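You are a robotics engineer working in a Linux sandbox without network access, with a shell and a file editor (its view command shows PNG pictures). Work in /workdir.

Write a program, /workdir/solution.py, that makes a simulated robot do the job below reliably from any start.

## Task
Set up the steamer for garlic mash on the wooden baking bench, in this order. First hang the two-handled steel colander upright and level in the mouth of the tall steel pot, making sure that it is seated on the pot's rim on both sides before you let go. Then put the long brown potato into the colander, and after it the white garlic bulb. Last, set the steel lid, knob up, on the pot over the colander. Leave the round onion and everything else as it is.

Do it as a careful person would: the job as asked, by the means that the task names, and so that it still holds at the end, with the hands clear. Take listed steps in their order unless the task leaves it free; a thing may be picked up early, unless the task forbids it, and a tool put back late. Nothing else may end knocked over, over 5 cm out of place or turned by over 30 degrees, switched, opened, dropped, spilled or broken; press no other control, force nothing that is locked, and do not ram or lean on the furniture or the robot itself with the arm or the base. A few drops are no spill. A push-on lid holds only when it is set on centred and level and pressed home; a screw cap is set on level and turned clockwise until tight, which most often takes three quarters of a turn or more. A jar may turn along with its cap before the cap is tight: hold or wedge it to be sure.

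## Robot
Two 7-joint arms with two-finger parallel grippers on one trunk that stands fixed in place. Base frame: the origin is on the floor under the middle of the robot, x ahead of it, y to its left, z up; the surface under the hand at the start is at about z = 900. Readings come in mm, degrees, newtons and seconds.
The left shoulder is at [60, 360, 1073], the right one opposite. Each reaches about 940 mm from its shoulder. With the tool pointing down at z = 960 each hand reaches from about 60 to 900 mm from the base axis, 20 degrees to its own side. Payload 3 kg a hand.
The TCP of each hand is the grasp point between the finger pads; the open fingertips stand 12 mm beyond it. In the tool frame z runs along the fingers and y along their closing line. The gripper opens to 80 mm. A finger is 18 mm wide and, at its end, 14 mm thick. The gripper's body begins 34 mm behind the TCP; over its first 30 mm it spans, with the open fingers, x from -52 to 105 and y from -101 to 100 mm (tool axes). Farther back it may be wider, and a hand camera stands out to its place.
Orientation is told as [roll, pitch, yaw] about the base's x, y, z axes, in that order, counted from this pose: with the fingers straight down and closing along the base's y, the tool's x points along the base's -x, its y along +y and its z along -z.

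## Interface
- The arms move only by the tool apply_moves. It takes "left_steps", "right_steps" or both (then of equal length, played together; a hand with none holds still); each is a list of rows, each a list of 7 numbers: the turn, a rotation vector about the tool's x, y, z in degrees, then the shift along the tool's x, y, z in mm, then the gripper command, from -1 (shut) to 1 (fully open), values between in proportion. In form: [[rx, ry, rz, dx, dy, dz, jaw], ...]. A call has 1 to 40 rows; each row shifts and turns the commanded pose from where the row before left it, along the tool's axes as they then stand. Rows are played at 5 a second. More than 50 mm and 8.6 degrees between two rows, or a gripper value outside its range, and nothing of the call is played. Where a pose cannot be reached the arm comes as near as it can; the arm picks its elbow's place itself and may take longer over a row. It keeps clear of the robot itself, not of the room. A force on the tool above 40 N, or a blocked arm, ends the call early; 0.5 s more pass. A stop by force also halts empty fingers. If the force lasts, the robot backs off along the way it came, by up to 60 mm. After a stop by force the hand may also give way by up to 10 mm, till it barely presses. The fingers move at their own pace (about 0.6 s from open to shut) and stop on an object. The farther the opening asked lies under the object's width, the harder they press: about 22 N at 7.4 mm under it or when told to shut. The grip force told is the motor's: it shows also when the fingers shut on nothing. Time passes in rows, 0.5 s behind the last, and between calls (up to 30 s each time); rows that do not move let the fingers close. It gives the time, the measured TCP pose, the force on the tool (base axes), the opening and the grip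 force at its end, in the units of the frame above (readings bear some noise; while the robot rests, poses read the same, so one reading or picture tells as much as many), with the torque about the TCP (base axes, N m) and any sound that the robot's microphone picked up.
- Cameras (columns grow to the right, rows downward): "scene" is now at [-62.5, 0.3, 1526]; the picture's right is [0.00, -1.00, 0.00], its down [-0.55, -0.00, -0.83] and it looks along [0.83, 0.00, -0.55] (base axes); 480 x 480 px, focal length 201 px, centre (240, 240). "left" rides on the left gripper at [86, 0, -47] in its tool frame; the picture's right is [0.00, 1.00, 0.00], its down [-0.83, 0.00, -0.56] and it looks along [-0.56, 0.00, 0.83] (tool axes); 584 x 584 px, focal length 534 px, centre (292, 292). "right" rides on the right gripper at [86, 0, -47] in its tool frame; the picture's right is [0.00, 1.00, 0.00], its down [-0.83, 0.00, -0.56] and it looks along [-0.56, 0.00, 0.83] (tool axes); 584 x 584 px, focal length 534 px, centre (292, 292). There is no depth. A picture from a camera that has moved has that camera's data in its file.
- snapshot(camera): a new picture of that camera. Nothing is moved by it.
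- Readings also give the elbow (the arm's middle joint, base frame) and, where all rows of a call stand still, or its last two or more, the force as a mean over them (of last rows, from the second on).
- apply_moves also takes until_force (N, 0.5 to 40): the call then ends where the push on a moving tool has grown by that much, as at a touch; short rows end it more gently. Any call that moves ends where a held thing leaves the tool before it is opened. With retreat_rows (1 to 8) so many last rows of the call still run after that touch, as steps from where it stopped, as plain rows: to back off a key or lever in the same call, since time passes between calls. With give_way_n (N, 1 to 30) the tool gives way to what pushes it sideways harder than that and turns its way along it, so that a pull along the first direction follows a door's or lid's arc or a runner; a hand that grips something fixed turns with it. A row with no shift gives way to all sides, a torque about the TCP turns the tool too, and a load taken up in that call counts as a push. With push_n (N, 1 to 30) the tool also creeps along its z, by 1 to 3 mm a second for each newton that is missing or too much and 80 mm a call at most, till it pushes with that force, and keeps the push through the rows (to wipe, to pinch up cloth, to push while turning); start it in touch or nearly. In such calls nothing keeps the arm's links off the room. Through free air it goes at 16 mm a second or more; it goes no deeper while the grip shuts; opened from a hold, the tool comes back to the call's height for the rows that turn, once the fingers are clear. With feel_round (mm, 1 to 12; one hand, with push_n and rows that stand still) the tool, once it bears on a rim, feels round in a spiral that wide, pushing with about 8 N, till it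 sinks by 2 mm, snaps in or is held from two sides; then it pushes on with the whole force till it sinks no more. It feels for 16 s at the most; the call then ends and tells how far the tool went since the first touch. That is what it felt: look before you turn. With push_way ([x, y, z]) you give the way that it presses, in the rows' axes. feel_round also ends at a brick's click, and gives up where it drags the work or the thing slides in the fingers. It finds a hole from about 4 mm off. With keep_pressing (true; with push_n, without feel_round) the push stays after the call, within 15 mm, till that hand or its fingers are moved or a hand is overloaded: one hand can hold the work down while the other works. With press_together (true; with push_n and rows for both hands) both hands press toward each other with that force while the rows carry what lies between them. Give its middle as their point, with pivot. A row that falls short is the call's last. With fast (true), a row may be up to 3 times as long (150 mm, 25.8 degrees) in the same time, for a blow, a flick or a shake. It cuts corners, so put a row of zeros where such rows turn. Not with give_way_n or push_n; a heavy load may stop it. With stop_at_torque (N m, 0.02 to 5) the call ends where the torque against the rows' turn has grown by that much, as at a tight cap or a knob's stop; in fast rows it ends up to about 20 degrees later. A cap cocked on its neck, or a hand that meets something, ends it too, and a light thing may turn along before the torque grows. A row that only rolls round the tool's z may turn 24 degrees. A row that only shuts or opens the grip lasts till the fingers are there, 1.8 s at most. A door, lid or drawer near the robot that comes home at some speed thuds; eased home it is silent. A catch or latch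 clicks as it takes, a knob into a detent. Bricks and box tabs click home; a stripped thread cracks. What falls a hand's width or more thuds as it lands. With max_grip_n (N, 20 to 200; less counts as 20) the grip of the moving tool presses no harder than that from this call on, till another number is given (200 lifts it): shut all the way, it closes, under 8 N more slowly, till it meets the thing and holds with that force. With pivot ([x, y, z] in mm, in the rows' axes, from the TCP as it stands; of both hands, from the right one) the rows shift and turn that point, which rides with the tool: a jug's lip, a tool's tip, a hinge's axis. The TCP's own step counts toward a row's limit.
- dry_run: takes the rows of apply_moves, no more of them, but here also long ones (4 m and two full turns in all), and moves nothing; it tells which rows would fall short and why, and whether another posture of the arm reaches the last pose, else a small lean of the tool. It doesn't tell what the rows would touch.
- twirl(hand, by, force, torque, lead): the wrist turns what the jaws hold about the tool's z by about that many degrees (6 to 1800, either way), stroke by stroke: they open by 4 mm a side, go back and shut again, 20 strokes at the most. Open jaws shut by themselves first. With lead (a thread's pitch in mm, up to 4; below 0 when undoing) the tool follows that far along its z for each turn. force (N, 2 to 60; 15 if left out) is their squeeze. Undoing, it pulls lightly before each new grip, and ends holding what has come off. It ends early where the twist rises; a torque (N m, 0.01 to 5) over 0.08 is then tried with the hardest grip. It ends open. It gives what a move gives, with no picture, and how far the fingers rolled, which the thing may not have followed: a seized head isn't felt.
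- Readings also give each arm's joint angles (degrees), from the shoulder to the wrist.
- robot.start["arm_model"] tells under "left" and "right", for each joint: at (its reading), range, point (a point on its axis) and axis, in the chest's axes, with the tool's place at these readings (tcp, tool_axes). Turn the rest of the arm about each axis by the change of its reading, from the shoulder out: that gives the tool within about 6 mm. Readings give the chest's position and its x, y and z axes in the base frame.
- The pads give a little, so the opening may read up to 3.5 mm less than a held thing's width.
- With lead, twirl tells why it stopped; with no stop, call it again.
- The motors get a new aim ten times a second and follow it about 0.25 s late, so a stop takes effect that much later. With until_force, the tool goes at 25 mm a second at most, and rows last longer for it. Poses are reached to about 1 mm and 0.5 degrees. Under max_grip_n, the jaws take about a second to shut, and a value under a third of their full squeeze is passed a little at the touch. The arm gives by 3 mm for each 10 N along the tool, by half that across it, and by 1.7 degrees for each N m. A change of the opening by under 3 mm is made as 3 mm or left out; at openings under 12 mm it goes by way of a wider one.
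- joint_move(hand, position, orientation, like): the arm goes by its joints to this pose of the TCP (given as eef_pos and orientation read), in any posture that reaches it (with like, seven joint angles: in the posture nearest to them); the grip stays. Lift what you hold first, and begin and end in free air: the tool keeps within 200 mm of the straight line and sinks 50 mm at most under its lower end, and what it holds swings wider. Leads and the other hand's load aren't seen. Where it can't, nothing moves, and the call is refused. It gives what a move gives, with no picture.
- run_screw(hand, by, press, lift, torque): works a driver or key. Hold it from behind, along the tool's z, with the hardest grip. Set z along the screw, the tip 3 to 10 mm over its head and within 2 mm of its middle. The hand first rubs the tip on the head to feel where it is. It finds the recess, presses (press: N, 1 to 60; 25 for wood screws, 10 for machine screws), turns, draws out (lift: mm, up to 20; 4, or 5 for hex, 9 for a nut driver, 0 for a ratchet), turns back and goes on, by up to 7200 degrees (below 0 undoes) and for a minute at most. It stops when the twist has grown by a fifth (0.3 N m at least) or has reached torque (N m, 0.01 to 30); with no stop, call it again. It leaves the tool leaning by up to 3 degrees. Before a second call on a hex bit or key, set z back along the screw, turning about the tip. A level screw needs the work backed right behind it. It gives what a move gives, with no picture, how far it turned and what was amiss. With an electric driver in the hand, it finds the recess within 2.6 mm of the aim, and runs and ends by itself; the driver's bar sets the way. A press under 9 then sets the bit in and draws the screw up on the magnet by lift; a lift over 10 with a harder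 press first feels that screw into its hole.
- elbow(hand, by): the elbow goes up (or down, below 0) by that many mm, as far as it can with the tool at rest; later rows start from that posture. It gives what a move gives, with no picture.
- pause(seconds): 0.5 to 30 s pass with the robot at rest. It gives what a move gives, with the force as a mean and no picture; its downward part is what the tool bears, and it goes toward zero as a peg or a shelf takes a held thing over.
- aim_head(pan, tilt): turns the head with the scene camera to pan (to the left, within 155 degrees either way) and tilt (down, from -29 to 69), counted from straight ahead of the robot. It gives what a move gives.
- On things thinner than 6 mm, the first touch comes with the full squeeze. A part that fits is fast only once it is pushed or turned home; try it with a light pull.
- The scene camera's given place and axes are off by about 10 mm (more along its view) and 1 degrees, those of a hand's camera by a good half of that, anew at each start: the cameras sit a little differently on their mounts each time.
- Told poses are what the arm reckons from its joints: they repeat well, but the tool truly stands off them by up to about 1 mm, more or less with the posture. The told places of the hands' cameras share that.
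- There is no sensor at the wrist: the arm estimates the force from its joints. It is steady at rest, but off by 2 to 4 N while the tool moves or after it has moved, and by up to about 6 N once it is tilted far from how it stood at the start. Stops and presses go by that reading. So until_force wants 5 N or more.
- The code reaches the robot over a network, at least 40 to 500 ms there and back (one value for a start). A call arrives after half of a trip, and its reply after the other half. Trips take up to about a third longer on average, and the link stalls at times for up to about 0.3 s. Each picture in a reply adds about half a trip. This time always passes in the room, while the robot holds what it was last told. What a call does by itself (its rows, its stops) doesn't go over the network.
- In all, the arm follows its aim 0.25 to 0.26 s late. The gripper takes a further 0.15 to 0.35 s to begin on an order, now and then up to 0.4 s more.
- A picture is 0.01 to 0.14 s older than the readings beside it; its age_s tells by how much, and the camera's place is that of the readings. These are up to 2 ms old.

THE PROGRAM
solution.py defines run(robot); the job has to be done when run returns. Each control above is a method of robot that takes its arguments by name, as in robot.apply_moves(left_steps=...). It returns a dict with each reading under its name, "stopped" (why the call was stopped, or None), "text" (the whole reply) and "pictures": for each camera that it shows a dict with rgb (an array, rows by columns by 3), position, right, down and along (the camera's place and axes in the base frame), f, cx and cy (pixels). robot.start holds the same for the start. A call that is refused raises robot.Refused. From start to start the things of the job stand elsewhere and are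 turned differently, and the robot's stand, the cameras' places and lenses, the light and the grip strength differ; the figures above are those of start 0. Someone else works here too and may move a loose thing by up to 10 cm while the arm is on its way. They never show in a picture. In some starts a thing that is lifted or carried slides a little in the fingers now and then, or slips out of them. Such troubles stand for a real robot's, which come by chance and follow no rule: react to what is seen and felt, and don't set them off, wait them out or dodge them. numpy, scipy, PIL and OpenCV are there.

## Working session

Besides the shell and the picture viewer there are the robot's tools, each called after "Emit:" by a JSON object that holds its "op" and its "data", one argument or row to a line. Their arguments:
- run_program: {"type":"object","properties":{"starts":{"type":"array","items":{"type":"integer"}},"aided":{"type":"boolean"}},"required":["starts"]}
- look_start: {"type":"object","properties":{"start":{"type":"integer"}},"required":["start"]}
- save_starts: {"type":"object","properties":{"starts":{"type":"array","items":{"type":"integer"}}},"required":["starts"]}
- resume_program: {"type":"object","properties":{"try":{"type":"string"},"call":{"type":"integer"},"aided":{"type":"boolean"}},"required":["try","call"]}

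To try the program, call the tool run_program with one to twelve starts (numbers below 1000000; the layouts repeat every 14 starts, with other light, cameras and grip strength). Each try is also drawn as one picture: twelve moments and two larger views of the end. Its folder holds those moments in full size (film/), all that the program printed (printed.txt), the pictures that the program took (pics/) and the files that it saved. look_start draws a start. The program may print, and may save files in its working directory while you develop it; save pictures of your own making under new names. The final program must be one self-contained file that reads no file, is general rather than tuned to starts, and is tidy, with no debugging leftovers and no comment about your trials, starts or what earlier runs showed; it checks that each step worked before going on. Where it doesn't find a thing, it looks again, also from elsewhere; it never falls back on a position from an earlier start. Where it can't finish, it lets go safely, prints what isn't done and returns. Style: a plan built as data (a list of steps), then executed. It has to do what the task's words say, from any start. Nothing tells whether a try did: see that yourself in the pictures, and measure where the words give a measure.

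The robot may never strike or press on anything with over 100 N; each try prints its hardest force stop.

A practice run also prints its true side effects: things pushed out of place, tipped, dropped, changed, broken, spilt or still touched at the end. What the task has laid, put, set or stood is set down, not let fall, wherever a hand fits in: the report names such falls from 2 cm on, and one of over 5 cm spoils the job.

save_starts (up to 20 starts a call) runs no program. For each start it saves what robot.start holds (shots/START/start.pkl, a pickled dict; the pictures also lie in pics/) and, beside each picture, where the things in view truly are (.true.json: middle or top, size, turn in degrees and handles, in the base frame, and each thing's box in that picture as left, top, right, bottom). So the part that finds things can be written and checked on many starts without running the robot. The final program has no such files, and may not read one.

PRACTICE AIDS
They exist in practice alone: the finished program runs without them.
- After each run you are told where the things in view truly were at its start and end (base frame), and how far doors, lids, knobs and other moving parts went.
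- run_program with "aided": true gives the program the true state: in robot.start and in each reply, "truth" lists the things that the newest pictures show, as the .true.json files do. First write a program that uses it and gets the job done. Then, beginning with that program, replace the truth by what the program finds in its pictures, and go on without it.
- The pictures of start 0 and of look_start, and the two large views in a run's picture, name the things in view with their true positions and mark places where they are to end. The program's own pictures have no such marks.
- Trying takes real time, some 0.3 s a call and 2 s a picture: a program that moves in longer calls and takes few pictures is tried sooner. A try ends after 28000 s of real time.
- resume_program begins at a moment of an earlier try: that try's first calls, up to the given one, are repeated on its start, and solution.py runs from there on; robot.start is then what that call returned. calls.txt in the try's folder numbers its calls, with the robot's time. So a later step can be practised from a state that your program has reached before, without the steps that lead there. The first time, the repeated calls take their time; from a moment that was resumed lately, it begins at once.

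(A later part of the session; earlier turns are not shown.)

```bash
cd /workdir; cat dev/p2b.py
```

```text
# ---------------------------------------------------------------- seeing

FINGER_ROW = 0.87
GREY = 0.3
WOOD = (5.0, 0.65, 0.09)
WORK_LOW, WORK_HIGH = np.array([250.0, -850.0]), np.array([970.0, 850.0])
MOUNT_PLAY = np.array([5.0, 5.0, 12.0, 0.6, 0.6, 0.6])
NO_SOLIDS = np.empty((0, 5))


class Picture:
    """A picture and its camera's place, corrected by how the camera sits on its mount (a shift and a turn)."""

    def __init__(self, camera, data, mount=None):
        self.camera, self.data, self.is_calibrated = camera, data, mount is not None
        self.position = np.asarray(data["position"], float)
        self.axes = np.column_stack([data["right"], data["down"], data["along"]])
        if self.is_calibrated:
            self.position = self.position + self.axes @ mount[:3]
            self.axes = self.axes @ Rotation.from_rotvec(mount[3:], degrees=True).as_matrix()
        self.middle = np.array([data["cx"], data["cy"]]) - 0.5
        rows, columns = data["rgb"].shape[:2]
        self.limits = np.array([columns - 3.0, rows - 3.0 if camera == "scene" else FINGER_ROW * rows])

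    @cached_property
    def tones(self):
        """Lightness, warmth and greenness of each pixel, as logarithms, so that the exposure does not matter."""
        smooth = cv2.GaussianBlur(self.data["rgb"].astype(np.float32), (0, 0), 0.8)
        red, green, blue = np.log(smooth + 12.0).transpose(2, 0, 1)
        return np.dstack([(red + green + blue) / 3, red - blue, green - (red + blue) / 2])

    @cached_property
    def wood(self):
        """The usual tones of the bench top in this picture."""
        tones = self.tones_at(self.places(BENCH, 6.0))
        return np.median(np.vstack([tones[(tones[:, 1] > 0.4) & (tones[:, 2] > 0.0)], [WOOD] * 9]), axis=0)

    def edges(self, grain):
        """Edges that are sharp within so many pixels, as vectors of length up to 1 at twice their normal's angle."""
        tones = cv2.GaussianBlur(self.tones, (0, 0), 0.8 * grain)
        slope = (cv2.Sobel(tones, cv2.CV_32F, 1, 0) + 1j * cv2.Sobel(tones, cv2.CV_32F, 0, 1)) * (grain / 8)
        doubled = np.sum(slope ** 2, axis=2)
        steepness = np.sqrt(np.abs(doubled))
        sharpness = np.maximum(steepness - cv2.GaussianBlur(steepness, (0, 0), 3.0 * grain) - 0.001, 0)
        doubled *= np.tanh(sharpness / 0.004) / (np.abs(doubled) + 1e-12)
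        return np.dstack([doubled.real, doubled.imag]).astype(np.float32)

    def pixels(self, points):
        local = (points - self.position) @ self.axes
        return self.middle + self.data["f"] * local[..., :2] / np.maximum(local[..., 2:], 1.0)

    def on_plane(self, pixels, z):
        rays = np.insert((pixels - self.middle) / self.data["f"], 2, 1.0, axis=-1) @ self.axes.T
        return self.position + rays * (z - self.position[2]) / np.minimum(rays[..., 2:], -1e-3)

    def frames(self, pixels):
        return np.all((pixels > 2.0) & (pixels < self.limits), axis=-1)

    def shows(self, points, solids=NO_SOLIDS):
        """Which points lie in the picture and not behind one of the solids."""
        seen = self.frames(self.pixels(points))
        sight = self.position - points
        for x, y, radius, foot, top in solids:
            nearest = np.sum(((x, y) - points[..., :2]) * sight[..., :2], -1) / (np.sum(sight[..., :2] ** 2, -1) + 1e-9)
            first, last = (np.clip((z - points[..., 2]) / sight[..., 2], 0.0, 1.0) for z in (foot, top))
            passing = points[..., :2] + np.clip(nearest, first, last)[..., None] * sight[..., :2]
            seen &= (last <= first) | (np.linalg.norm(passing - (x, y), axis=-1) > radius + 2.0)
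        return seen

    def tones_at(self, points):
        return sample(self.tones, self.pixels(points))

    def pixel_size(self, point):
        return np.linalg.norm(point - self.position) / self.data["f"]

    def places(self, z, step, solids=NO_SOLIDS):
        points = level_grid(WORK_LOW, WORK_HIGH, step, z)
        points = points[self.shows(points)]
        return points[self.shows(points, solids)]


def level_grid(low, high, step, z):
    x, y = np.meshgrid(np.arange(low[0], high[0], step), np.arange(low[1], high[1], step), indexing="ij")
    return np.column_stack([x.ravel(), y.ravel(), np.full(x.size, z)])


def sample(image, pixels):
    """The image's values at an array of pixels."""
    flat = pixels.reshape(-1, 2).astype(np.float32)
    padded = np.pad(flat, ((0, 1024 - len(flat) % 1024), (0, 0))).reshape(-1, 1024, 2)
    values = cv2.remap(image, padded, None, cv2.INTER_LINEAR, borderMode=cv2.BORDER_REPLICATE)
    return values.reshape(-1, *image.shape[2:])[:len(flat)].reshape(*pixels.shape[:-1], *image.shape[2:])


def circle(count):
    return heading(np.linspace(0.0, 360.0, count, endpoint=False))


def peaks(scores, points, spacing, count):
    """The indices of the best scores whose points lie this far apart."""
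    found = []
    while len(found) < count and len(scores) and scores.max() > 0:
        found.append(int(np.argmax(scores)))
        scores = np.where(np.linalg.norm(points - points[found[-1]], axis=1) < spacing, 0.0, scores)
    return found


def colourfulness(tones):
    return np.hypot(tones[..., 1], tones[..., 2])


def steel_edge(inside, outside):
    """How much a change of tones looks like the end of something grey."""
    return np.maximum(colourfulness(outside) - colourfulness(inside), 0) / 0.25 + np.abs(outside - inside)[..., 0] / 1.2


def outline_radii(picture, rim, centres, around):
    """How far out from these centres the steel ends, in the rim's plane."""
    if not rim.beside:
        return np.full((*centres.shape[:-1], len(around)), rim.radius)
    radius, z = rim.beside
    shrink = (picture.position[2] - rim.z) / (picture.position[2] - z)
    return np.maximum(rim.radius, shrink * radius + (1 - shrink) * (picture.position - centres) @ around.T)


def rim_support(pictures, rim, centres, play, solids=NO_SOLIDS, least=32):
    """How well the rim fits the pictures at each of these centres, from 0 to 1, if so many of its 48 points show."""
    around, support, count = circle(48), 0.0, 0
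    for picture in pictures:
        points = centres[:, None] + outline_radii(picture, rim, centres, around)[..., None] * around
        seen = picture.shows(points + play * around, solids)
        edge = steel_edge(picture.tones_at(points - play * around), picture.tones_at(points + play * around))
        support, count = support + np.sum(seen * np.tanh(edge), axis=1), count + seen.sum(1)
    return support / np.maximum(count, least)


def grey_discs(picture, rim):
    """The likeliest grey discs like this rim, best first, as their centres and the rims that they appear to have."""
    step = 5.0 if picture.camera == "scene" else 4.0
    scales = (1.0,) if picture.is_calibrated else (0.94, 1.0, 1.06)
    centres = picture.places(rim.z, step)
    inside = np.vstack([part * rim.radius * heading(np.arange(0, 360, 45) + 100 * part) for part in (0.3, 0.6, 0.85)])
    grey = np.mean(colourfulness(picture.tones_at(centres[:, None] + inside)) < GREY, axis=1)
    centres, grey = centres[grey > 0.55], grey[grey > 0.55]
    rims = [replace(rim, radius=scale * rim.radius) for scale in scales]
    scores = grey * np.array([rim_support([picture], scaled, centres, step) for scaled in rims])
    return [(centres[i], rims[np.argmax(scores[:, i])]) for i in peaks(scores.max(0), centres, 100.0, 2)]


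def rim_edge(picture, rim, centre, span, solids):
    """The points within this span of the rim where its steel ends, and how squarely the camera sees the edge at each."""
    around, offsets = circle(180), np.linspace(-span, span, 41)
    outline = centre + outline_radii(picture, rim, centre, around)[:, None] * around
    sight = outline - picture.position
    squareness = np.maximum(np.abs(np.sum(unit(np.cross(np.cross(UP, around), sight)) * around, axis=1)), 0.2)
    outward = (around / squareness[:, None])[:, None]
    points = outline[:, None] + offsets[:, None] * outward
    reach = 1.5 * np.linalg.norm(sight, axis=1)[:, None, None] / picture.data["f"] * outward
    edge = steel_edge(picture.tones_at(points - reach), picture.tones_at(points + reach))
    edge *= np.exp(-0.5 * (offsets / span) ** 2)
    usable = picture.shows(points[:, -1], solids) & (edge.max(1) > 0.25)
    radii = rim.radius + offsets[edge.argmax(1)] / squareness
    return (centre + radii[:, None] * around)[usable], squareness[usable]


def trace_rim(pictures, rim, centre, solids=NO_SOLIDS):
    """Fit a rim to its edge in the pictures: its centre, and the points of the edge that lie on it."""
    growth = 0.03 if pictures[0].is_calibrated else 100.0

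    def misfit(x):
        radial = np.hypot(*(points[:, :2] - x[:2]).T) - rim.radius - growth * x[2]
        return np.r_[weights * radial, x[2], 1e-3 * (x[:2] - centre[:2])]

    for span in (9.0, 5.0, 2.5):
        points, weights = map(np.concatenate, zip(*(rim_edge(picture, rim, centre, span, solids) for picture in pictures)))
        fit = least_squares(misfit, [*centre[:2], 0.0], loss="cauchy", f_scale=span / 4)
        centre, rim = at_height(fit.x, rim.z), replace(rim, radius=rim.radius + growth * fit.x[2])
    return centre, points[np.abs(fit.fun[:len(points)]) < 1.5]


def has_holes(picture, centre, radius):
    light = picture.tones[..., 0]
    spots = np.abs(light - cv2.medianBlur(cv2.medianBlur(light, 5), 5)) > 0.07
    inside = np.vstack([part * radius * circle(120) for part in np.arange(0.4, 0.8, 0.02)])
    return np.mean(sample(spots.astype(np.float32), picture.pixels(centre + inside))) > 0.026


def spot_rim(picture, rims):
    """The best of these rims in the picture, as its centre and the points of its edge; None for both if none is there."""
    found = []
    for rim in rims:
        for centre, apparent in grey_discs(picture, rim):
            centre, points = trace_rim([picture], apparent, centre)
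            if len(points) >= 60 and has_holes(picture, centre, rim.radius) == rim.holes:
                fitted = replace(rim, radius=float(np.median(np.linalg.norm(points - centre, axis=1))))
                found.append((rim_support([picture], fitted, centre[None], 1.5)[0], centre, points))
    score, centre, points = max(found, key=lambda option: option[0], default=(0.0, None, None))
    return (centre, points) if score > 0.55 else (None, None)


def locate_rim(pictures, rim, near, within, solids=NO_SOLIDS):
    """The centre of a partly hidden rim that should be near this place; None if it is not seen."""
    centres = level_grid(near - within, near + within + 1.0, 3.0, rim.z)
    scores = rim_support(pictures, rim, centres, 3.0, solids, least=12)
    scores += 0.15 * (np.linalg.norm(centres - near, axis=1) < 7.0)
    centre, points = trace_rim(pictures, rim, centres[np.argmax(scores)], solids)
    return centre if scores.max() > 0.62 and len(points) >= 25 else None


def fit_mount(sightings, rim):
    """How a camera sits on its mount, from (picture, edge points) of one rim; and the worst picture's misfit."""
    edges = [(picture, picture.pixels(points)) for picture, points in sightings]

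    def misfits(x):
        return [np.hypot(*(Picture(picture.camera, picture.data, x[:6]).on_plane(pixels, rim.z)[:, :2] - x[6:]).T) - rim.radius
                for picture, pixels in edges]

    fit = least_squares(lambda x: np.concatenate([*misfits(x), 2.0 * x[:6] / MOUNT_PLAY]),
                        np.r_[np.zeros(6), sightings[0][1].mean(0)[:2]])
    return fit.x[:6], max(np.mean(np.abs(misfit)) for misfit in misfits(fit.x))


def handle_yaw(picture, vessel, centre):
    """The way that a vessel's handles point; None if they do not show clearly."""
    bar = grid((vessel.bar_at,), np.linspace(-20, 20, 9), (-vessel.bar_below,))
    legs = grid(vessel.bar_at - np.arange(10.0, 23.0, 4.0), (-vessel.leg_at, vessel.leg_at), (-vessel.bar_below,))
    wire = np.vstack([bar, legs])
    across = 7.0 * heading(np.repeat([0.0, 90.0], [len(bar), len(legs)]))
    turns = np.array([turn_z(yaw).T for yaw in range(360)])
    left, *on, right = (picture.tones_at(centre + (wire + part * across) @ turns) for part in (-1, -0.25, 0, 0.25, 1))
    stands_out = np.mean([np.tanh(np.minimum(steel_edge(tones, left), steel_edge(tones, right))) for tones in on], axis=0)
    seen = picture.shows(centre + wire @ turns, [(*centre[:2], vessel.radius, centre[2] - 5.0, centre[2])])
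    scores = np.mean(stands_out * seen, axis=1).reshape(2, 180).mean(0)
    best = np.argmax(scores)
    off = wrap(np.arange(180) - best, 180.0)
    weights = np.maximum(scores - 0.7 * scores[best], 0) * (np.abs(off) < 8)
    return best + np.average(off, weights=weights) if scores[best] > 1.25 * scores[np.abs(off) > 12].max() else None


def lump_outline(picture, lump, centres, yaw, count):
    """The pixels of the outlines that the lump would show at these places."""
    stretch = turn_z(yaw) * lump.half
    eye = (picture.position - centres) @ np.linalg.inv(stretch).T
    near = 1.0 / np.sum(eye ** 2, axis=-1)[..., None, None]
    first = unit(np.cross(eye, heading(0.0)))
    second = unit(np.cross(eye, first))
    ring = circle(count)[:, :1] * first[..., None, :] + circle(count)[:, 1:2] * second[..., None, :]
    return picture.pixels(centres[..., None, :] + (near * eye[..., None, :] + np.sqrt(np.abs(1 - near)) * ring) @ stretch.T)


def outline_support(picture, edges, outlines):
    """How well an edge runs along each point of the outlines."""
    along = unit(np.roll(outlines, -1, axis=-2) - np.roll(outlines, 1, axis=-2))
    doubled = np.stack([along[..., 1] ** 2 - along[..., 0] ** 2, -2 * along[..., 0] * along[..., 1]], axis=-1)
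    return np.sum(sample(edges, outlines) * doubled, axis=-1) * picture.frames(outlines)


def best_loop(rewards, bend_cost):
    """The column for each row that gathers the most reward on a closed way, shifting by one column a row at most."""
    rows, columns = rewards.shape
    total, came_from = np.zeros(columns), []
    for row in np.tile(rewards, (3, 1)):
        options = np.stack([np.r_[-np.inf, total[:-1]] - bend_cost, total, np.r_[total[1:], -np.inf] - bend_cost])
        came_from.append(np.arange(columns) + options.argmax(0) - 1)
        total = options.max(0) + row
    way = [int(np.argmax(total))]
    for back in came_from[:0:-1]:
        way.append(back[way[-1]])
    return np.array(way[::-1][rows:2 * rows])


def trace_lump(picture, edges, lump, thing):
    """Follow the edge round a likely lump: a score for a closed edge of its shape, its skin's roughness, its place."""
    pixel = picture.pixel_size(thing.pos)
    outline = lump_outline(picture, lump, thing.pos, thing.yaw, 96)
    loops = outline + np.arange(-11.0, 11.1, 0.75)[:, None, None] * unit(outline - outline.mean(0)) / pixel
    support = outline_support(picture, edges, loops)
    way = best_loop(support.T, 0.15), np.arange(len(outline))
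    traced, support = loops[way], support[way]

    def misfit(x):
        model = lump_outline(picture, lump, at_height(x, thing.pos[2]), thing.yaw + x[2], 48).astype(np.float32)
        return np.array([pixel * cv2.pointPolygonTest(model, point, True) for point in traced.tolist()] + [0.01 * x[2]])

    fit = least_squares(misfit, [*thing.pos[:2], 0.0], lambda x: np.column_stack(
        [misfit(x + step) - misfit(x - step) for step in 0.5 * np.eye(3)]), loss="soft_l1", max_nfev=8)
    weakest = min(np.roll(support, -first)[:24].mean() for first in range(0, len(support), 8))
    inside = traced.mean(0) + np.arange(0.1, 0.7, 0.05)[:, None, None] * (traced - traced.mean(0))
    light = picture.tones[..., 0]
    roughness = np.mean(np.abs(sample(light - cv2.GaussianBlur(light, (0, 0), 3.0 / pixel), inside)))
    score = (support.mean() + weakest) / 2 - 0.15 * max(0.0, np.sqrt(np.mean(fit.fun ** 2)) - 2.2)
    return score, roughness, Thing(at_height(fit.x, thing.pos[2]), wrap(thing.yaw + fit.x[2], 180.0))


def likely_lumps(picture, lump, centres):
    """The places among these where the lump fits best, traced."""
    core = 0.55 * lump.half[1] * np.vstack([circle(8), np.zeros(3)])
    tones = np.median(picture.tones_at(centres[:, None] + core), axis=1) - picture.wood
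    centres = centres[np.all((tones > lump.least_tones) & (tones < lump.most_tones), axis=1)]
    if not len(centres):
        return []
    pixel = picture.pixel_size(picture.on_plane(picture.middle, centres[0, 2]))
    grain, play = max(1.0, 0.75 / pixel), 3.5 / pixel
    edges = picture.edges(grain)
    spread = np.tanh(cv2.GaussianBlur(edges, (0, 0), play) * (0.8 + play / grain))
    yaws = np.arange(0.0, 180.0, 22.5) if lump.is_long else np.zeros(1)
    scores = np.array([outline_support(picture, spread, lump_outline(picture, lump, centres, yaw, 24)).mean(1) for yaw in yaws])
    return [trace_lump(picture, edges, lump, Thing(centres[i], yaws[np.argmax(scores[:, i])]))
            for i in peaks(scores.max(0), centres, 30.0, 4)]


class BareWood:
    """A map of where the bench top was seen to be bare."""
    CELL = 8.0

    def __init__(self):
        self.cells = level_grid(WORK_LOW, WORK_HIGH, self.CELL, BENCH).reshape(len(np.arange(WORK_LOW[0], WORK_HIGH[0], self.CELL)), -1, 3)
        self.bare = np.zeros(self.cells.shape[:2], bool)
        self.to_clutter = self.to_clutter_or_edge = np.zeros(self.bare.shape, np.float32)

    def add(self, picture, solids):
        """Take in a picture. The solids hide what lies behind them, and what they stand on counts as bare."""
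        tones = picture.tones_at(self.cells) - picture.wood
        wood = np.all((tones > (-0.8, -0.25, -0.05)) & (tones < (0.5, 0.22, 0.05)), axis=-1) & picture.shows(self.cells, solids)
        self.bare |= cv2.morphologyEx(wood.astype(np.uint8), cv2.MORPH_OPEN, np.ones((3, 3), np.uint8)) > 0
        free = self.bare.copy()
        for x, y, radius, _, _ in solids:
            free |= np.linalg.norm(self.cells[..., :2] - (x, y), axis=-1) < radius + 20.0
        free = cv2.morphologyEx(free.astype(np.uint8), cv2.MORPH_CLOSE, np.ones((3, 3), np.uint8))
        free[:int(np.median(np.argmax(free[:, free.any(0)], axis=0)))] = 0
        before_bench = np.cumsum(free, axis=0) == 0
        self.to_clutter, self.to_clutter_or_edge = (
            self.CELL * cv2.distanceTransform(mask.astype(np.uint8), cv2.DIST_L2, 5) for mask in (free | before_bench, free))

    def room(self, points, to_edge=False):
        """How far each point is, as seen from above, from what is not known to be bare."""
        return sample(self.to_clutter_or_edge if to_edge else self.to_clutter, ((points[:, :2] - WORK_LOW) / self.CELL)[:, ::-1])
```

```bash
cd /workdir; cat dev/p3.py
```

```text
# ---------------------------------------------------------------- planning round the things

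SAFE_HEIGHT = 1122.0
LOW_CLUTTER, TALL_CLUTTER = BENCH + 28.0, BENCH + 125.0
HOOK_LEAN, HOOK_OPENING, HOOK_APPROACH = 45.0, 40.0, 60.0
RIM_LEAN, RIM_OPENING = 15.0, 45.0
PICK_APPROACH = 75.0
HAND_LEANS = (0, -15, 15, -30, 30, 36)
NUDGE_HEIGHT = BENCH + 26.0
RELEASE_PLAY = 12.0


def shortfall(gap, wanted):
    return max(0.0, wanted - gap)


def cheapest(options):
    """The possible choices among (cost, choice) pairs, best first."""
    return [choice for cost, choice in sorted(options, key=lambda option: option[0]) if cost < np.inf]


def nearer_hand(point):
    return "left" if point[1] > 0 else "right"


def carrying_hand(bench, name):
    """The hand that reaches best to both a thing and the colander."""
    def stretch(hand):
        distances = [apart(bench.things[end].pos, SHOULDER[hand]) for end in (name, "colander")]
        return max(distances) + 0.15 * min(distances)

    return min(HANDS, key=stretch)


class Bench:
    """What is known of the bench: where the job's things are, where bare wood was seen, where a hand met something."""

    def __init__(self):
        self.things = {}
        self.bare = BareWood()
        self.bumps = []

    def is_at(self, name, rim):
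        return name in self.things and self.things[name].pos[2] == rim.z

    def solids(self, without=()):
        return np.reshape([solid for name, thing in self.things.items() if name not in without
                           for solid in SHAPES[name].solids(thing)], (-1, 5))

    def safe_height(self):
        """The height from which on a hand passes over everything."""
        return np.max(self.solids()[:, 4] + 50.0, initial=SAFE_HEIGHT)

    def note(self, name, thing):
        """Keep a thing's place. The pot and what lies in it are where the hung colander is."""
        before, self.things[name] = self.things.get(name, thing), thing
        if name == "colander" and self.is_at(name, HUNG_RIM):
            for other in LUMPS:
                if is_inside(self.things.get(other), before):
                    self.things[other] = replace(self.things[other], pos=self.things[other].pos + thing.pos - before.pos)
            self.things["pot"] = replace(self.things.get("pot", thing), pos=at_height(thing.pos, POT_RIM.z))

    def lumps_in(self, picture, name):
        """Where a picture may show a vegetable, as (score, thing), best first; a score above 0 is a sure one.
        On the bench it takes a smooth skin to tell it from other food, in the colander it does not."""
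        lump = SHAPES[name]
        centres = picture.places(BENCH + lump.half[2], 6.0, self.solids(LUMPS))
        found = [(score - 0.55 - 25.0 * max(0.0, roughness - 0.013), thing)
                 for score, roughness, thing in likely_lumps(picture, lump, centres)]
        if self.is_at("colander", HUNG_RIM):
            colander = self.things["colander"]
            centres = level_grid(colander.pos - 72.0, colander.pos + 73.0, 4.0, 0.0)
            centres[:, 2] = bowl_height(colander, centres, 0.35 * lump.half[2]) + lump.half[2]
            centres = centres[(centres[:, 2] < colander.pos[2] - 25.0) & picture.shows(centres)]
            found += [(score - 0.46, thing) for score, _, thing in likely_lumps(picture, lump, centres)]
        return sorted(found, key=lambda option: -option[0])

    def spot(self, picture, name):
        """Find a thing in a hand's picture and note its place; None if the picture does not show it well."""
        if name in LUMPS:
            thing = next((thing for score, thing in self.lumps_in(picture, name) if score > 0.0), None)
        else:
            centre, _ = spot_rim(picture, RIMS[name])
            yaw = 0.0 if centre is None or name == "lid" else handle_yaw(picture, SHAPES[name], centre)
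            thing = None if centre is None or yaw is None else Thing(centre, yaw)
        if thing is not None:
            self.note(name, thing)
        return thing

    def is_unmoved(self, pictures, name):
        """Whether the close pictures of waiting hands show a thing where it was seen from above."""
        pos = self.things[name].pos
        if name in LUMPS:
            places = [seen.pos for score, seen in self.lumps_in(pictures[0], name) if score > -0.17]
        elif name == "lid":
            centres = level_grid(pos - 18.0, pos + 19.0, 3.0, pos[2] + LID.knob_above)
            places = [seen.pos for score, _, seen in likely_lumps(pictures[0], KNOB, centres) if score > 0.6]
        else:
            places = [locate_rim(pictures, STANDING_RIM, pos, 18.0)]
        return any(place is not None and apart(place, pos) < 7.5 for place in places)

    def hints(self, picture, name):
        """Where the head's picture shows something like this thing; last where another of the job's things is."""
        if name in LUMPS:
            places = [thing.pos for _, thing in self.lumps_in(picture, name)[:2]]
        else:
            places = [centre for centre, _ in grey_discs(picture, RIMS[name][0])]
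        others = [thing for other, thing in self.things.items() if other != name]
        return sorted(places, key=lambda place: any(apart(place, thing.pos) < 60.0 for thing in others))

    def gap(self, points, without=()):
        """The least distance of the points from the job's things."""
        x, y, radius, low, high = self.solids(without).T
        out = np.hypot(points[:, :1] - x, points[:, 1:2] - y) - radius
        up = np.maximum(points[:, 2:] - high, low - points[:, 2:])
        return np.min(np.hypot(np.maximum(out, 0), np.maximum(up, 0)) + np.minimum(np.maximum(out, up), 0), initial=np.inf)

    def clutter_gap(self, points, top):
        """The least distance of the points from where other things may stand, up to this height."""
        return np.hypot(self.bare.room(points), np.maximum(points[:, 2] - top, 0)).min()

    def crowding(self, poses, width, without=()):
        """What it costs to bring the hand to these poses so near to things; infinite where it would touch."""
        outline = hand_points(width)
        points = np.vstack([pose.place(outline) for pose in poses])
        gap = self.gap(points, without)
        if gap < 4.0 or points[:, 2].min() < BENCH + 4.0:
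            return np.inf
        camera = np.vstack([pose.place(HAND_CAMERA) for pose in poses])
        bumps = sum(any(pose.is_near(bump, 15.0, 6.0) for pose in poses) for bump in self.bumps)
        return (4.0 * shortfall(gap, 18.0) + 60.0 * bumps + 6.0 * shortfall(self.clutter_gap(points, LOW_CLUTTER), 16.0)
                + 1.5 * shortfall(self.clutter_gap(points, TALL_CLUTTER), 25.0)
                + 2.0 * shortfall(self.clutter_gap(camera, TALL_CLUTTER), 30.0))


def least(options, more_cost):
    """The (cost, choice) that is cheapest with its further cost, which is worked out only where it can matter."""
    best = np.inf, None
    for cost, choice in sorted(options, key=lambda option: option[0]):
        if cost >= best[0]:
            break
        best = min(best, (cost + more_cost(choice), choice), key=lambda option: option[0])
    return best


def plan_view(bench, hand, target, distance, tilt, yaw, yaw_weight):
    """The view of the target that is in reach, near to this tilt and yaw, and least blocked."""
    own = [name for name, thing in bench.things.items() if apart(thing.pos, target) < 100.0]

    def blocking(angles):
        pose = view_pose(target, *angles, distance)
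        if pose.pos[2] < bench.safe_height() - 12.0 or not reaches(hand, pose):
            return np.inf
        return 4.0 * shortfall(bench.gap(np.linspace(target, pose.place(CAMERA_AT), 25)[5:], own), 35.0)

    _, angles = least(((abs(view_tilt - tilt) + yaw_weight * abs(view_yaw - yaw), (view_yaw, view_tilt))
                       for view_yaw, view_tilt in grid(np.arange(-210, 211, 10), np.arange(0, 61, 5))), blocking)
    if angles is None:
        raise NoView(f"the {hand} hand has no view of a place")
    return view_pose(target, *angles, distance)


def handle_grips(centre, yaw, ahead):
    """Both hands on the bars of the colander's handles, leaning inward so that a finger lies under each bar."""
    return {hand: tool_pose(centre + SIDE[hand] * COLANDER.bar_at * heading(yaw), yaw - 90.0, ahead,
                            -SIDE[hand] * HOOK_LEAN) for hand in HANDS}


def handle_cost(bench, centre, yaw, ahead):
    """How awkward it is for both hands to hold the colander's handles with its rim at this centre."""
    grips = handle_grips(centre - COLANDER.bar_below * UP, yaw, ahead)
    if abs(yaw - 90.0) > 32.0 or not all(reaches(hand, grip) and reaches(hand, grip.at_height(CARRIED_BAR))
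                                         for hand, grip in grips.items()):
        return np.inf
    return sum(bench.crowding([grip.backed(part * HOOK_APPROACH) for part in (0.0, 0.5, 1.0)], HOOK_OPENING, ("colander",))
               for grip in grips.values())


def plan_seat(bench, leans=(0.0, 10.0, 20.0, 30.0)):
    """The way that the colander's handles shall point in the pot, and how far the hands lean ahead to reach there."""
    centre = at_height(bench.things["pot"].pos, HUNG_RIM.z)
    for yaw, ahead in cheapest((handle_cost(bench, centre, yaw, ahead) + abs(yaw - 90.0) + 2.0 * ahead, (yaw, ahead))
                               for yaw, ahead in grid(np.arange(60, 121, 10), leans)):
        return yaw, ahead
    raise Trouble("the hands cannot take the colander to the pot")


def standing_cost(bench, centre):
    """How near the colander comes to other things, or to the bench's edge, if it stands here."""
    foot, bowl, rim, handles = (at_height(centre, BENCH + z) + radius * circle(24)
                                for radius, z in ((60, 5), (85, 45), (118, 100), (150, 120)))
    gap = bench.gap(np.vstack([foot, bowl, rim, handles]), ("colander",))
    room = min(bench.bare.room(foot, to_edge=True).min(), bench.bare.room(np.vstack([bowl, rim])).min() + 10.0)
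    return np.inf if gap < 5.0 else 4.0 * shortfall(gap, 25.0) + 4.0 * shortfall(room, 35.0)


def plan_turn(bench, ahead):
    """A hand, and the poses along which it carries the colander by its rim to where both hands get at its handles."""
    colander = bench.things["colander"]
    hand = nearer_hand(colander.pos)
    places = []
    for shift in grid(np.arange(-180, 91, 30), np.arange(-120, 121, 30), (0,)):
        on_the_way = max(standing_cost(bench, colander.pos + part * shift) for part in (0.5, 1.0))
        if on_the_way < np.inf:
            costs = {yaw: handle_cost(bench, colander.pos + shift, yaw, ahead) for yaw in np.arange(67.5, 113.0, 7.5)}
            places += [(on_the_way + max(costs[yaw - 7.5], costs[yaw], costs[yaw + 7.5]) + 0.06 * np.linalg.norm(shift)
                        + 0.3 * abs(yaw - 90.0), (shift, yaw)) for yaw in (75.0, 90.0, 105.0)]
    for shift, yaw in cheapest(places)[:12]:
        short_way = wrap(yaw - colander.yaw, 180.0)
        paths = []
        for turn, off_handle, flip in product((short_way, short_way - np.copysign(180.0, short_way)),
                                              (45, 65, 90, 115, 135, 225, 245, 270, 295, 315), (1, -1)):
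            side = colander.yaw + off_handle
            grip = tool_pose(colander.pos + 112.0 * heading(side), wrap(side - 90.0 * flip), aside=-RIM_LEAN * flip)
            path = [grip.backed(-11.5).swung(colander.pos, part * turn).moved(part * shift) for part in np.linspace(0, 1, 7)]
            if all(reaches(hand, pose) and reaches(hand, pose.backed(PICK_APPROACH)) for pose in path):
                paths.append((bench.crowding(path, RIM_OPENING, ("colander",)) + 0.4 * abs(turn) + 0.05 * abs(grip.yaw), path))
        for path in cheapest(paths):
            return hand, path
    raise Trouble("there is no room to turn the colander")


def way_out(grip):
    """The poses that a hand passes when it backs off from a grip on the bench and rises."""
    way = [grip.backed(part * PICK_APPROACH) for part in np.linspace(0, 1, 6)]
    return way + [way[-1].moved(rise * UP) for rise in np.arange(15.0, 121.0, 15.0)]


def off_the_bench(pose, width):
    """This pose, raised as far as it takes to keep the hand off the bench."""
    return pose.moved(shortfall(pose.place(hand_points(width))[:, 2].min(), BENCH + 5.0) * UP)


def plan_pick(bench, hand, name, wrist_yaw):
    """The cost of the grip on a vegetable that is most nearly straight from above and clear of the rest, and that grip."""
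    thing, lump = bench.things[name], SHAPES[name]
    middle = thing.pos + lump.grip_above * UP
    skews = (0, -10, 10, -20, 20) if lump.is_long else np.arange(-90, 90, 15)
    options = []
    for skew, half_turns, ahead, aside in product(skews, (-1, 0, 1), HAND_LEANS, (0, -10, 10, -20, 20)):
        grip = off_the_bench(tool_pose(middle, thing.yaw + skew + 180.0 * half_turns, ahead, aside), lump.opening)
        raised = grip.pos[2] - middle[2]
        if raised < 6.0 and reaches(hand, grip) and reaches(hand, way_out(grip)[-1]):
            cost = abs(skew) * lump.is_long + 0.5 * abs(ahead) + 1.2 * abs(aside) + 3.0 * raised
            options.append((cost + 0.02 * abs(grip.yaw - wrist_yaw), grip))
    return least(options, lambda grip: bench.crowding(way_out(grip), lump.opening, (name,)))


def pushes(bench, name):
    """Ways to push a vegetable, as (cost, push); they cost the more the less open the place is where it ends."""
    thing = bench.things[name]
    skin = SHAPES[name].surface(thing)
    for angle, length in grid(thing.yaw + np.arange(0, 360, 15), (60, 100)):
        push = length * heading(angle)
        swept = np.vstack([skin + part * push for part in (0.3, 0.6, 1.0)])
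        if bench.gap(swept, LUMPS) > min(bench.gap(skin, LUMPS), 8.0) - 2.0:
            room = min(bench.gap(skin + push, (name,)), bench.bare.room(skin + push, to_edge=True).min() + 15.0)
            astray = np.mean(bench.bare.room(swept, to_edge=True) < 4.0)
            yield (3.0 * shortfall(room, 70.0) + 5.0 * shortfall(bench.gap(swept, (name,)), 8.0) + 1500.0 * astray
                   + 0.1 * length), push


def plan_nudge(bench, hand, name):
    """A push that brings a vegetable into the open, as (first pose, last pose, opening); None if there is none.
    It is made with the shut fingers or, close under the pot's handle, with the back of one open finger."""
    thing = bench.things[name]
    skin = SHAPES[name].surface(thing)
    styles = [(0.0, 0.0, turn, 0.0) for turn in range(-180, 181, 90)]
    styles += [(30.0 + 0.5 * abs(skew) + 2.0 * abs(beside), OPEN, turn + skew, beside)
               for turn, skew, beside in product((-270, -90, 90, 270), (0, -15, 15, -30, 30), (0, -8, 8))]
    options = []
    for cost, push in pushes(bench, name):
        way = unit(push)
        behind = at_height(thing.pos - (np.max((thing.pos - skin) @ way) + 24.0) * way, NUDGE_HEIGHT)
        options += [(cost + style_cost + 0.5 * abs(ahead) + 0.02 * abs(bearing(way) + turn),
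                     (behind + beside * np.cross(UP, way), push + 10.0 * way, bearing(way) + turn, ahead, opening))
                    for (style_cost, opening, turn, beside), ahead in product(styles, HAND_LEANS)]

    def stroke(fingertip, push, yaw, ahead, opening):
        pose = off_the_bench(tool_pose(fingertip, yaw, ahead), opening)
        closing = pose.axes[:, 1]
        first = pose.moved(-np.sign(closing @ push) * (opening / 2 + 7.0) * (opening > 0) * closing
                           - at_height(6.0 * pose.axes[:, 2], 0.0))
        return first, first.moved(push), opening

    def crowding(choice):
        first, last, opening = stroke(*choice)
        if not all(reaches(hand, pose) and reaches(hand, way_out(pose)[-1]) for pose in (first, last)):
            return np.inf
        coming = bench.crowding(way_out(first), opening, (name,))
        going = [first.toward(last, part) for part in np.linspace(0, 1, 8)] + way_out(last)
        return coming if coming == np.inf else max(coming, bench.crowding(going, opening, LUMPS))

    _, choice = least(options, crowding)
    return choice and stroke(*choice)


def poses_in_colander(bench, hand, held, width, others=()):
    """The poses in reach that bring the held points as low into the colander as the hand and the other vegetables allow,
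    each with the height that is left under them, as (fall, pose)."""
    colander = bench.things["colander"]
    outward = bearing(colander.pos - SHOULDER[hand])
    body = hand_points(width + RELEASE_PLAY)
    for yaw, ahead in grid(outward + np.arange(-200, 201, 20), (12, 5, -5, -12, -20, -28, -36)):
        centred = tool_pose(colander.pos, yaw, ahead)
        if not reaches(hand, centred.moved(-50.0 * heading(outward))):
            continue
        for shift in grid(np.arange(-54, 43, 6), (-4, 0, 4), (0,)) @ turn_z(yaw).T:
            parts, load = centred.place(body) + shift, centred.place(held) + shift
            rise = max(np.max(bowl_height(colander, parts, 2.0) - parts[:, 2]),
                       np.max(bowl_height(colander, load, 0.0) - load[:, 2]))
            for other in others:
                rise += SHAPES[other].rise_over(bench.things[other], np.vstack([parts, load]) + rise * UP, 3.0)
            fall = load[:, 2].min() + rise - (colander.pos[2] - BOWL_DEPTH)
            pose = centred.moved(shift + rise * UP)
            if fall < 60.0 and reaches(hand, pose) and reaches(hand, pose.at_height(SAFE_HEIGHT)):
                yield fall, pose


def fall_cost(fall):
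    return np.maximum(fall, 6.0) ** 2 / 20.0


def garlic_costs(bench, potatoes):
    """What it will cost to set the garlic down beside a potato that lies in the colander in each of these ways."""
    bulb, width = GARLIC.surface(Thing(GARLIC.grip_above * UP)), 2 * GARLIC.half[1]
    low = np.vstack([bulb[bulb[:, 2] >= GARLIC.grip_above][::2], finger_points(width + RELEASE_PLAY)])
    later = sorted(poses_in_colander(bench, carrying_hand(bench, "garlic"), bulb, width), key=lambda option: option[0])[:400]
    falls = np.array([fall for fall, _ in later])
    points = np.reshape([pose.place(low) for _, pose in later], (-1, len(low), 3))
    return [fall_cost(np.min(falls + POTATO.rise_over(potato, points, 6.0), initial=60.0)) for potato in potatoes]


def plan_place(bench, hand, name, held, width):
    """The pose in the colander for a vegetable, with its fall; the potato leaves a good place free for the garlic."""
    colander = bench.things["colander"]
    others = [other for other in LUMPS if other != name and is_inside(bench.things.get(other), colander)]
    options = list(poses_in_colander(bench, hand, held, width, others))
    costs = np.array([fall_cost(fall) + 0.005 * (pose.lean @ pose.lean) + 0.003 * abs(pose.yaw) for fall, pose in options])
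    if name == "potato":
        potatoes = [Thing(pose.place(held).mean(0) - fall * UP, pose.yaw) for fall, pose in options]
        costs += garlic_costs(bench, potatoes)
        costs += [max(0.0, apart(potato.pos, colander.pos) - 32.0) for potato in potatoes]
    for choice in cheapest(zip(costs, options)):
        return choice
    raise Trouble(f"the {hand} hand cannot reach into the colander")


def plan_lid(bench, hand):
    """A grip on the lid's knob, and the same grip turned so that it reaches over the pot."""
    knob = bench.things["lid"].pos + LID.knob_above * UP
    over_pot = at_height(bench.things["colander"].pos, CARRIED_KNOB)
    outward = bearing(over_pot - SHOULDER[hand])
    without = ("lid", "colander", "pot") if bench.is_at("lid", COVERING_RIM) else ("lid",)
    options = []
    for ahead, half_turn in ((0, 0), (10, 0), (18, 0), (26, 0), (-30, 180), (-42, 180), (-50, 180)):
        end = tool_pose(over_pot, outward - half_turn * SIDE[hand], ahead)
        for turn in np.arange(-90, 91, 15):
            grip = tool_pose(knob, end.yaw + turn, ahead)
            if all(reaches(hand, pose) for pose in (grip, grip.at_height(CARRIED_KNOB), end, end.backed(50.0))):
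                way = [grip.moved(rise * UP) for rise in (0.0, 25.0, 50.0, PICK_APPROACH)]
                options.append((abs(ahead) + 0.1 * abs(turn) + bench.crowding(way, OPEN, without), (grip, end)))
    for choice in cheapest(options):
        return choice
    raise Trouble(f"the {hand} hand cannot take the lid to the pot")
```

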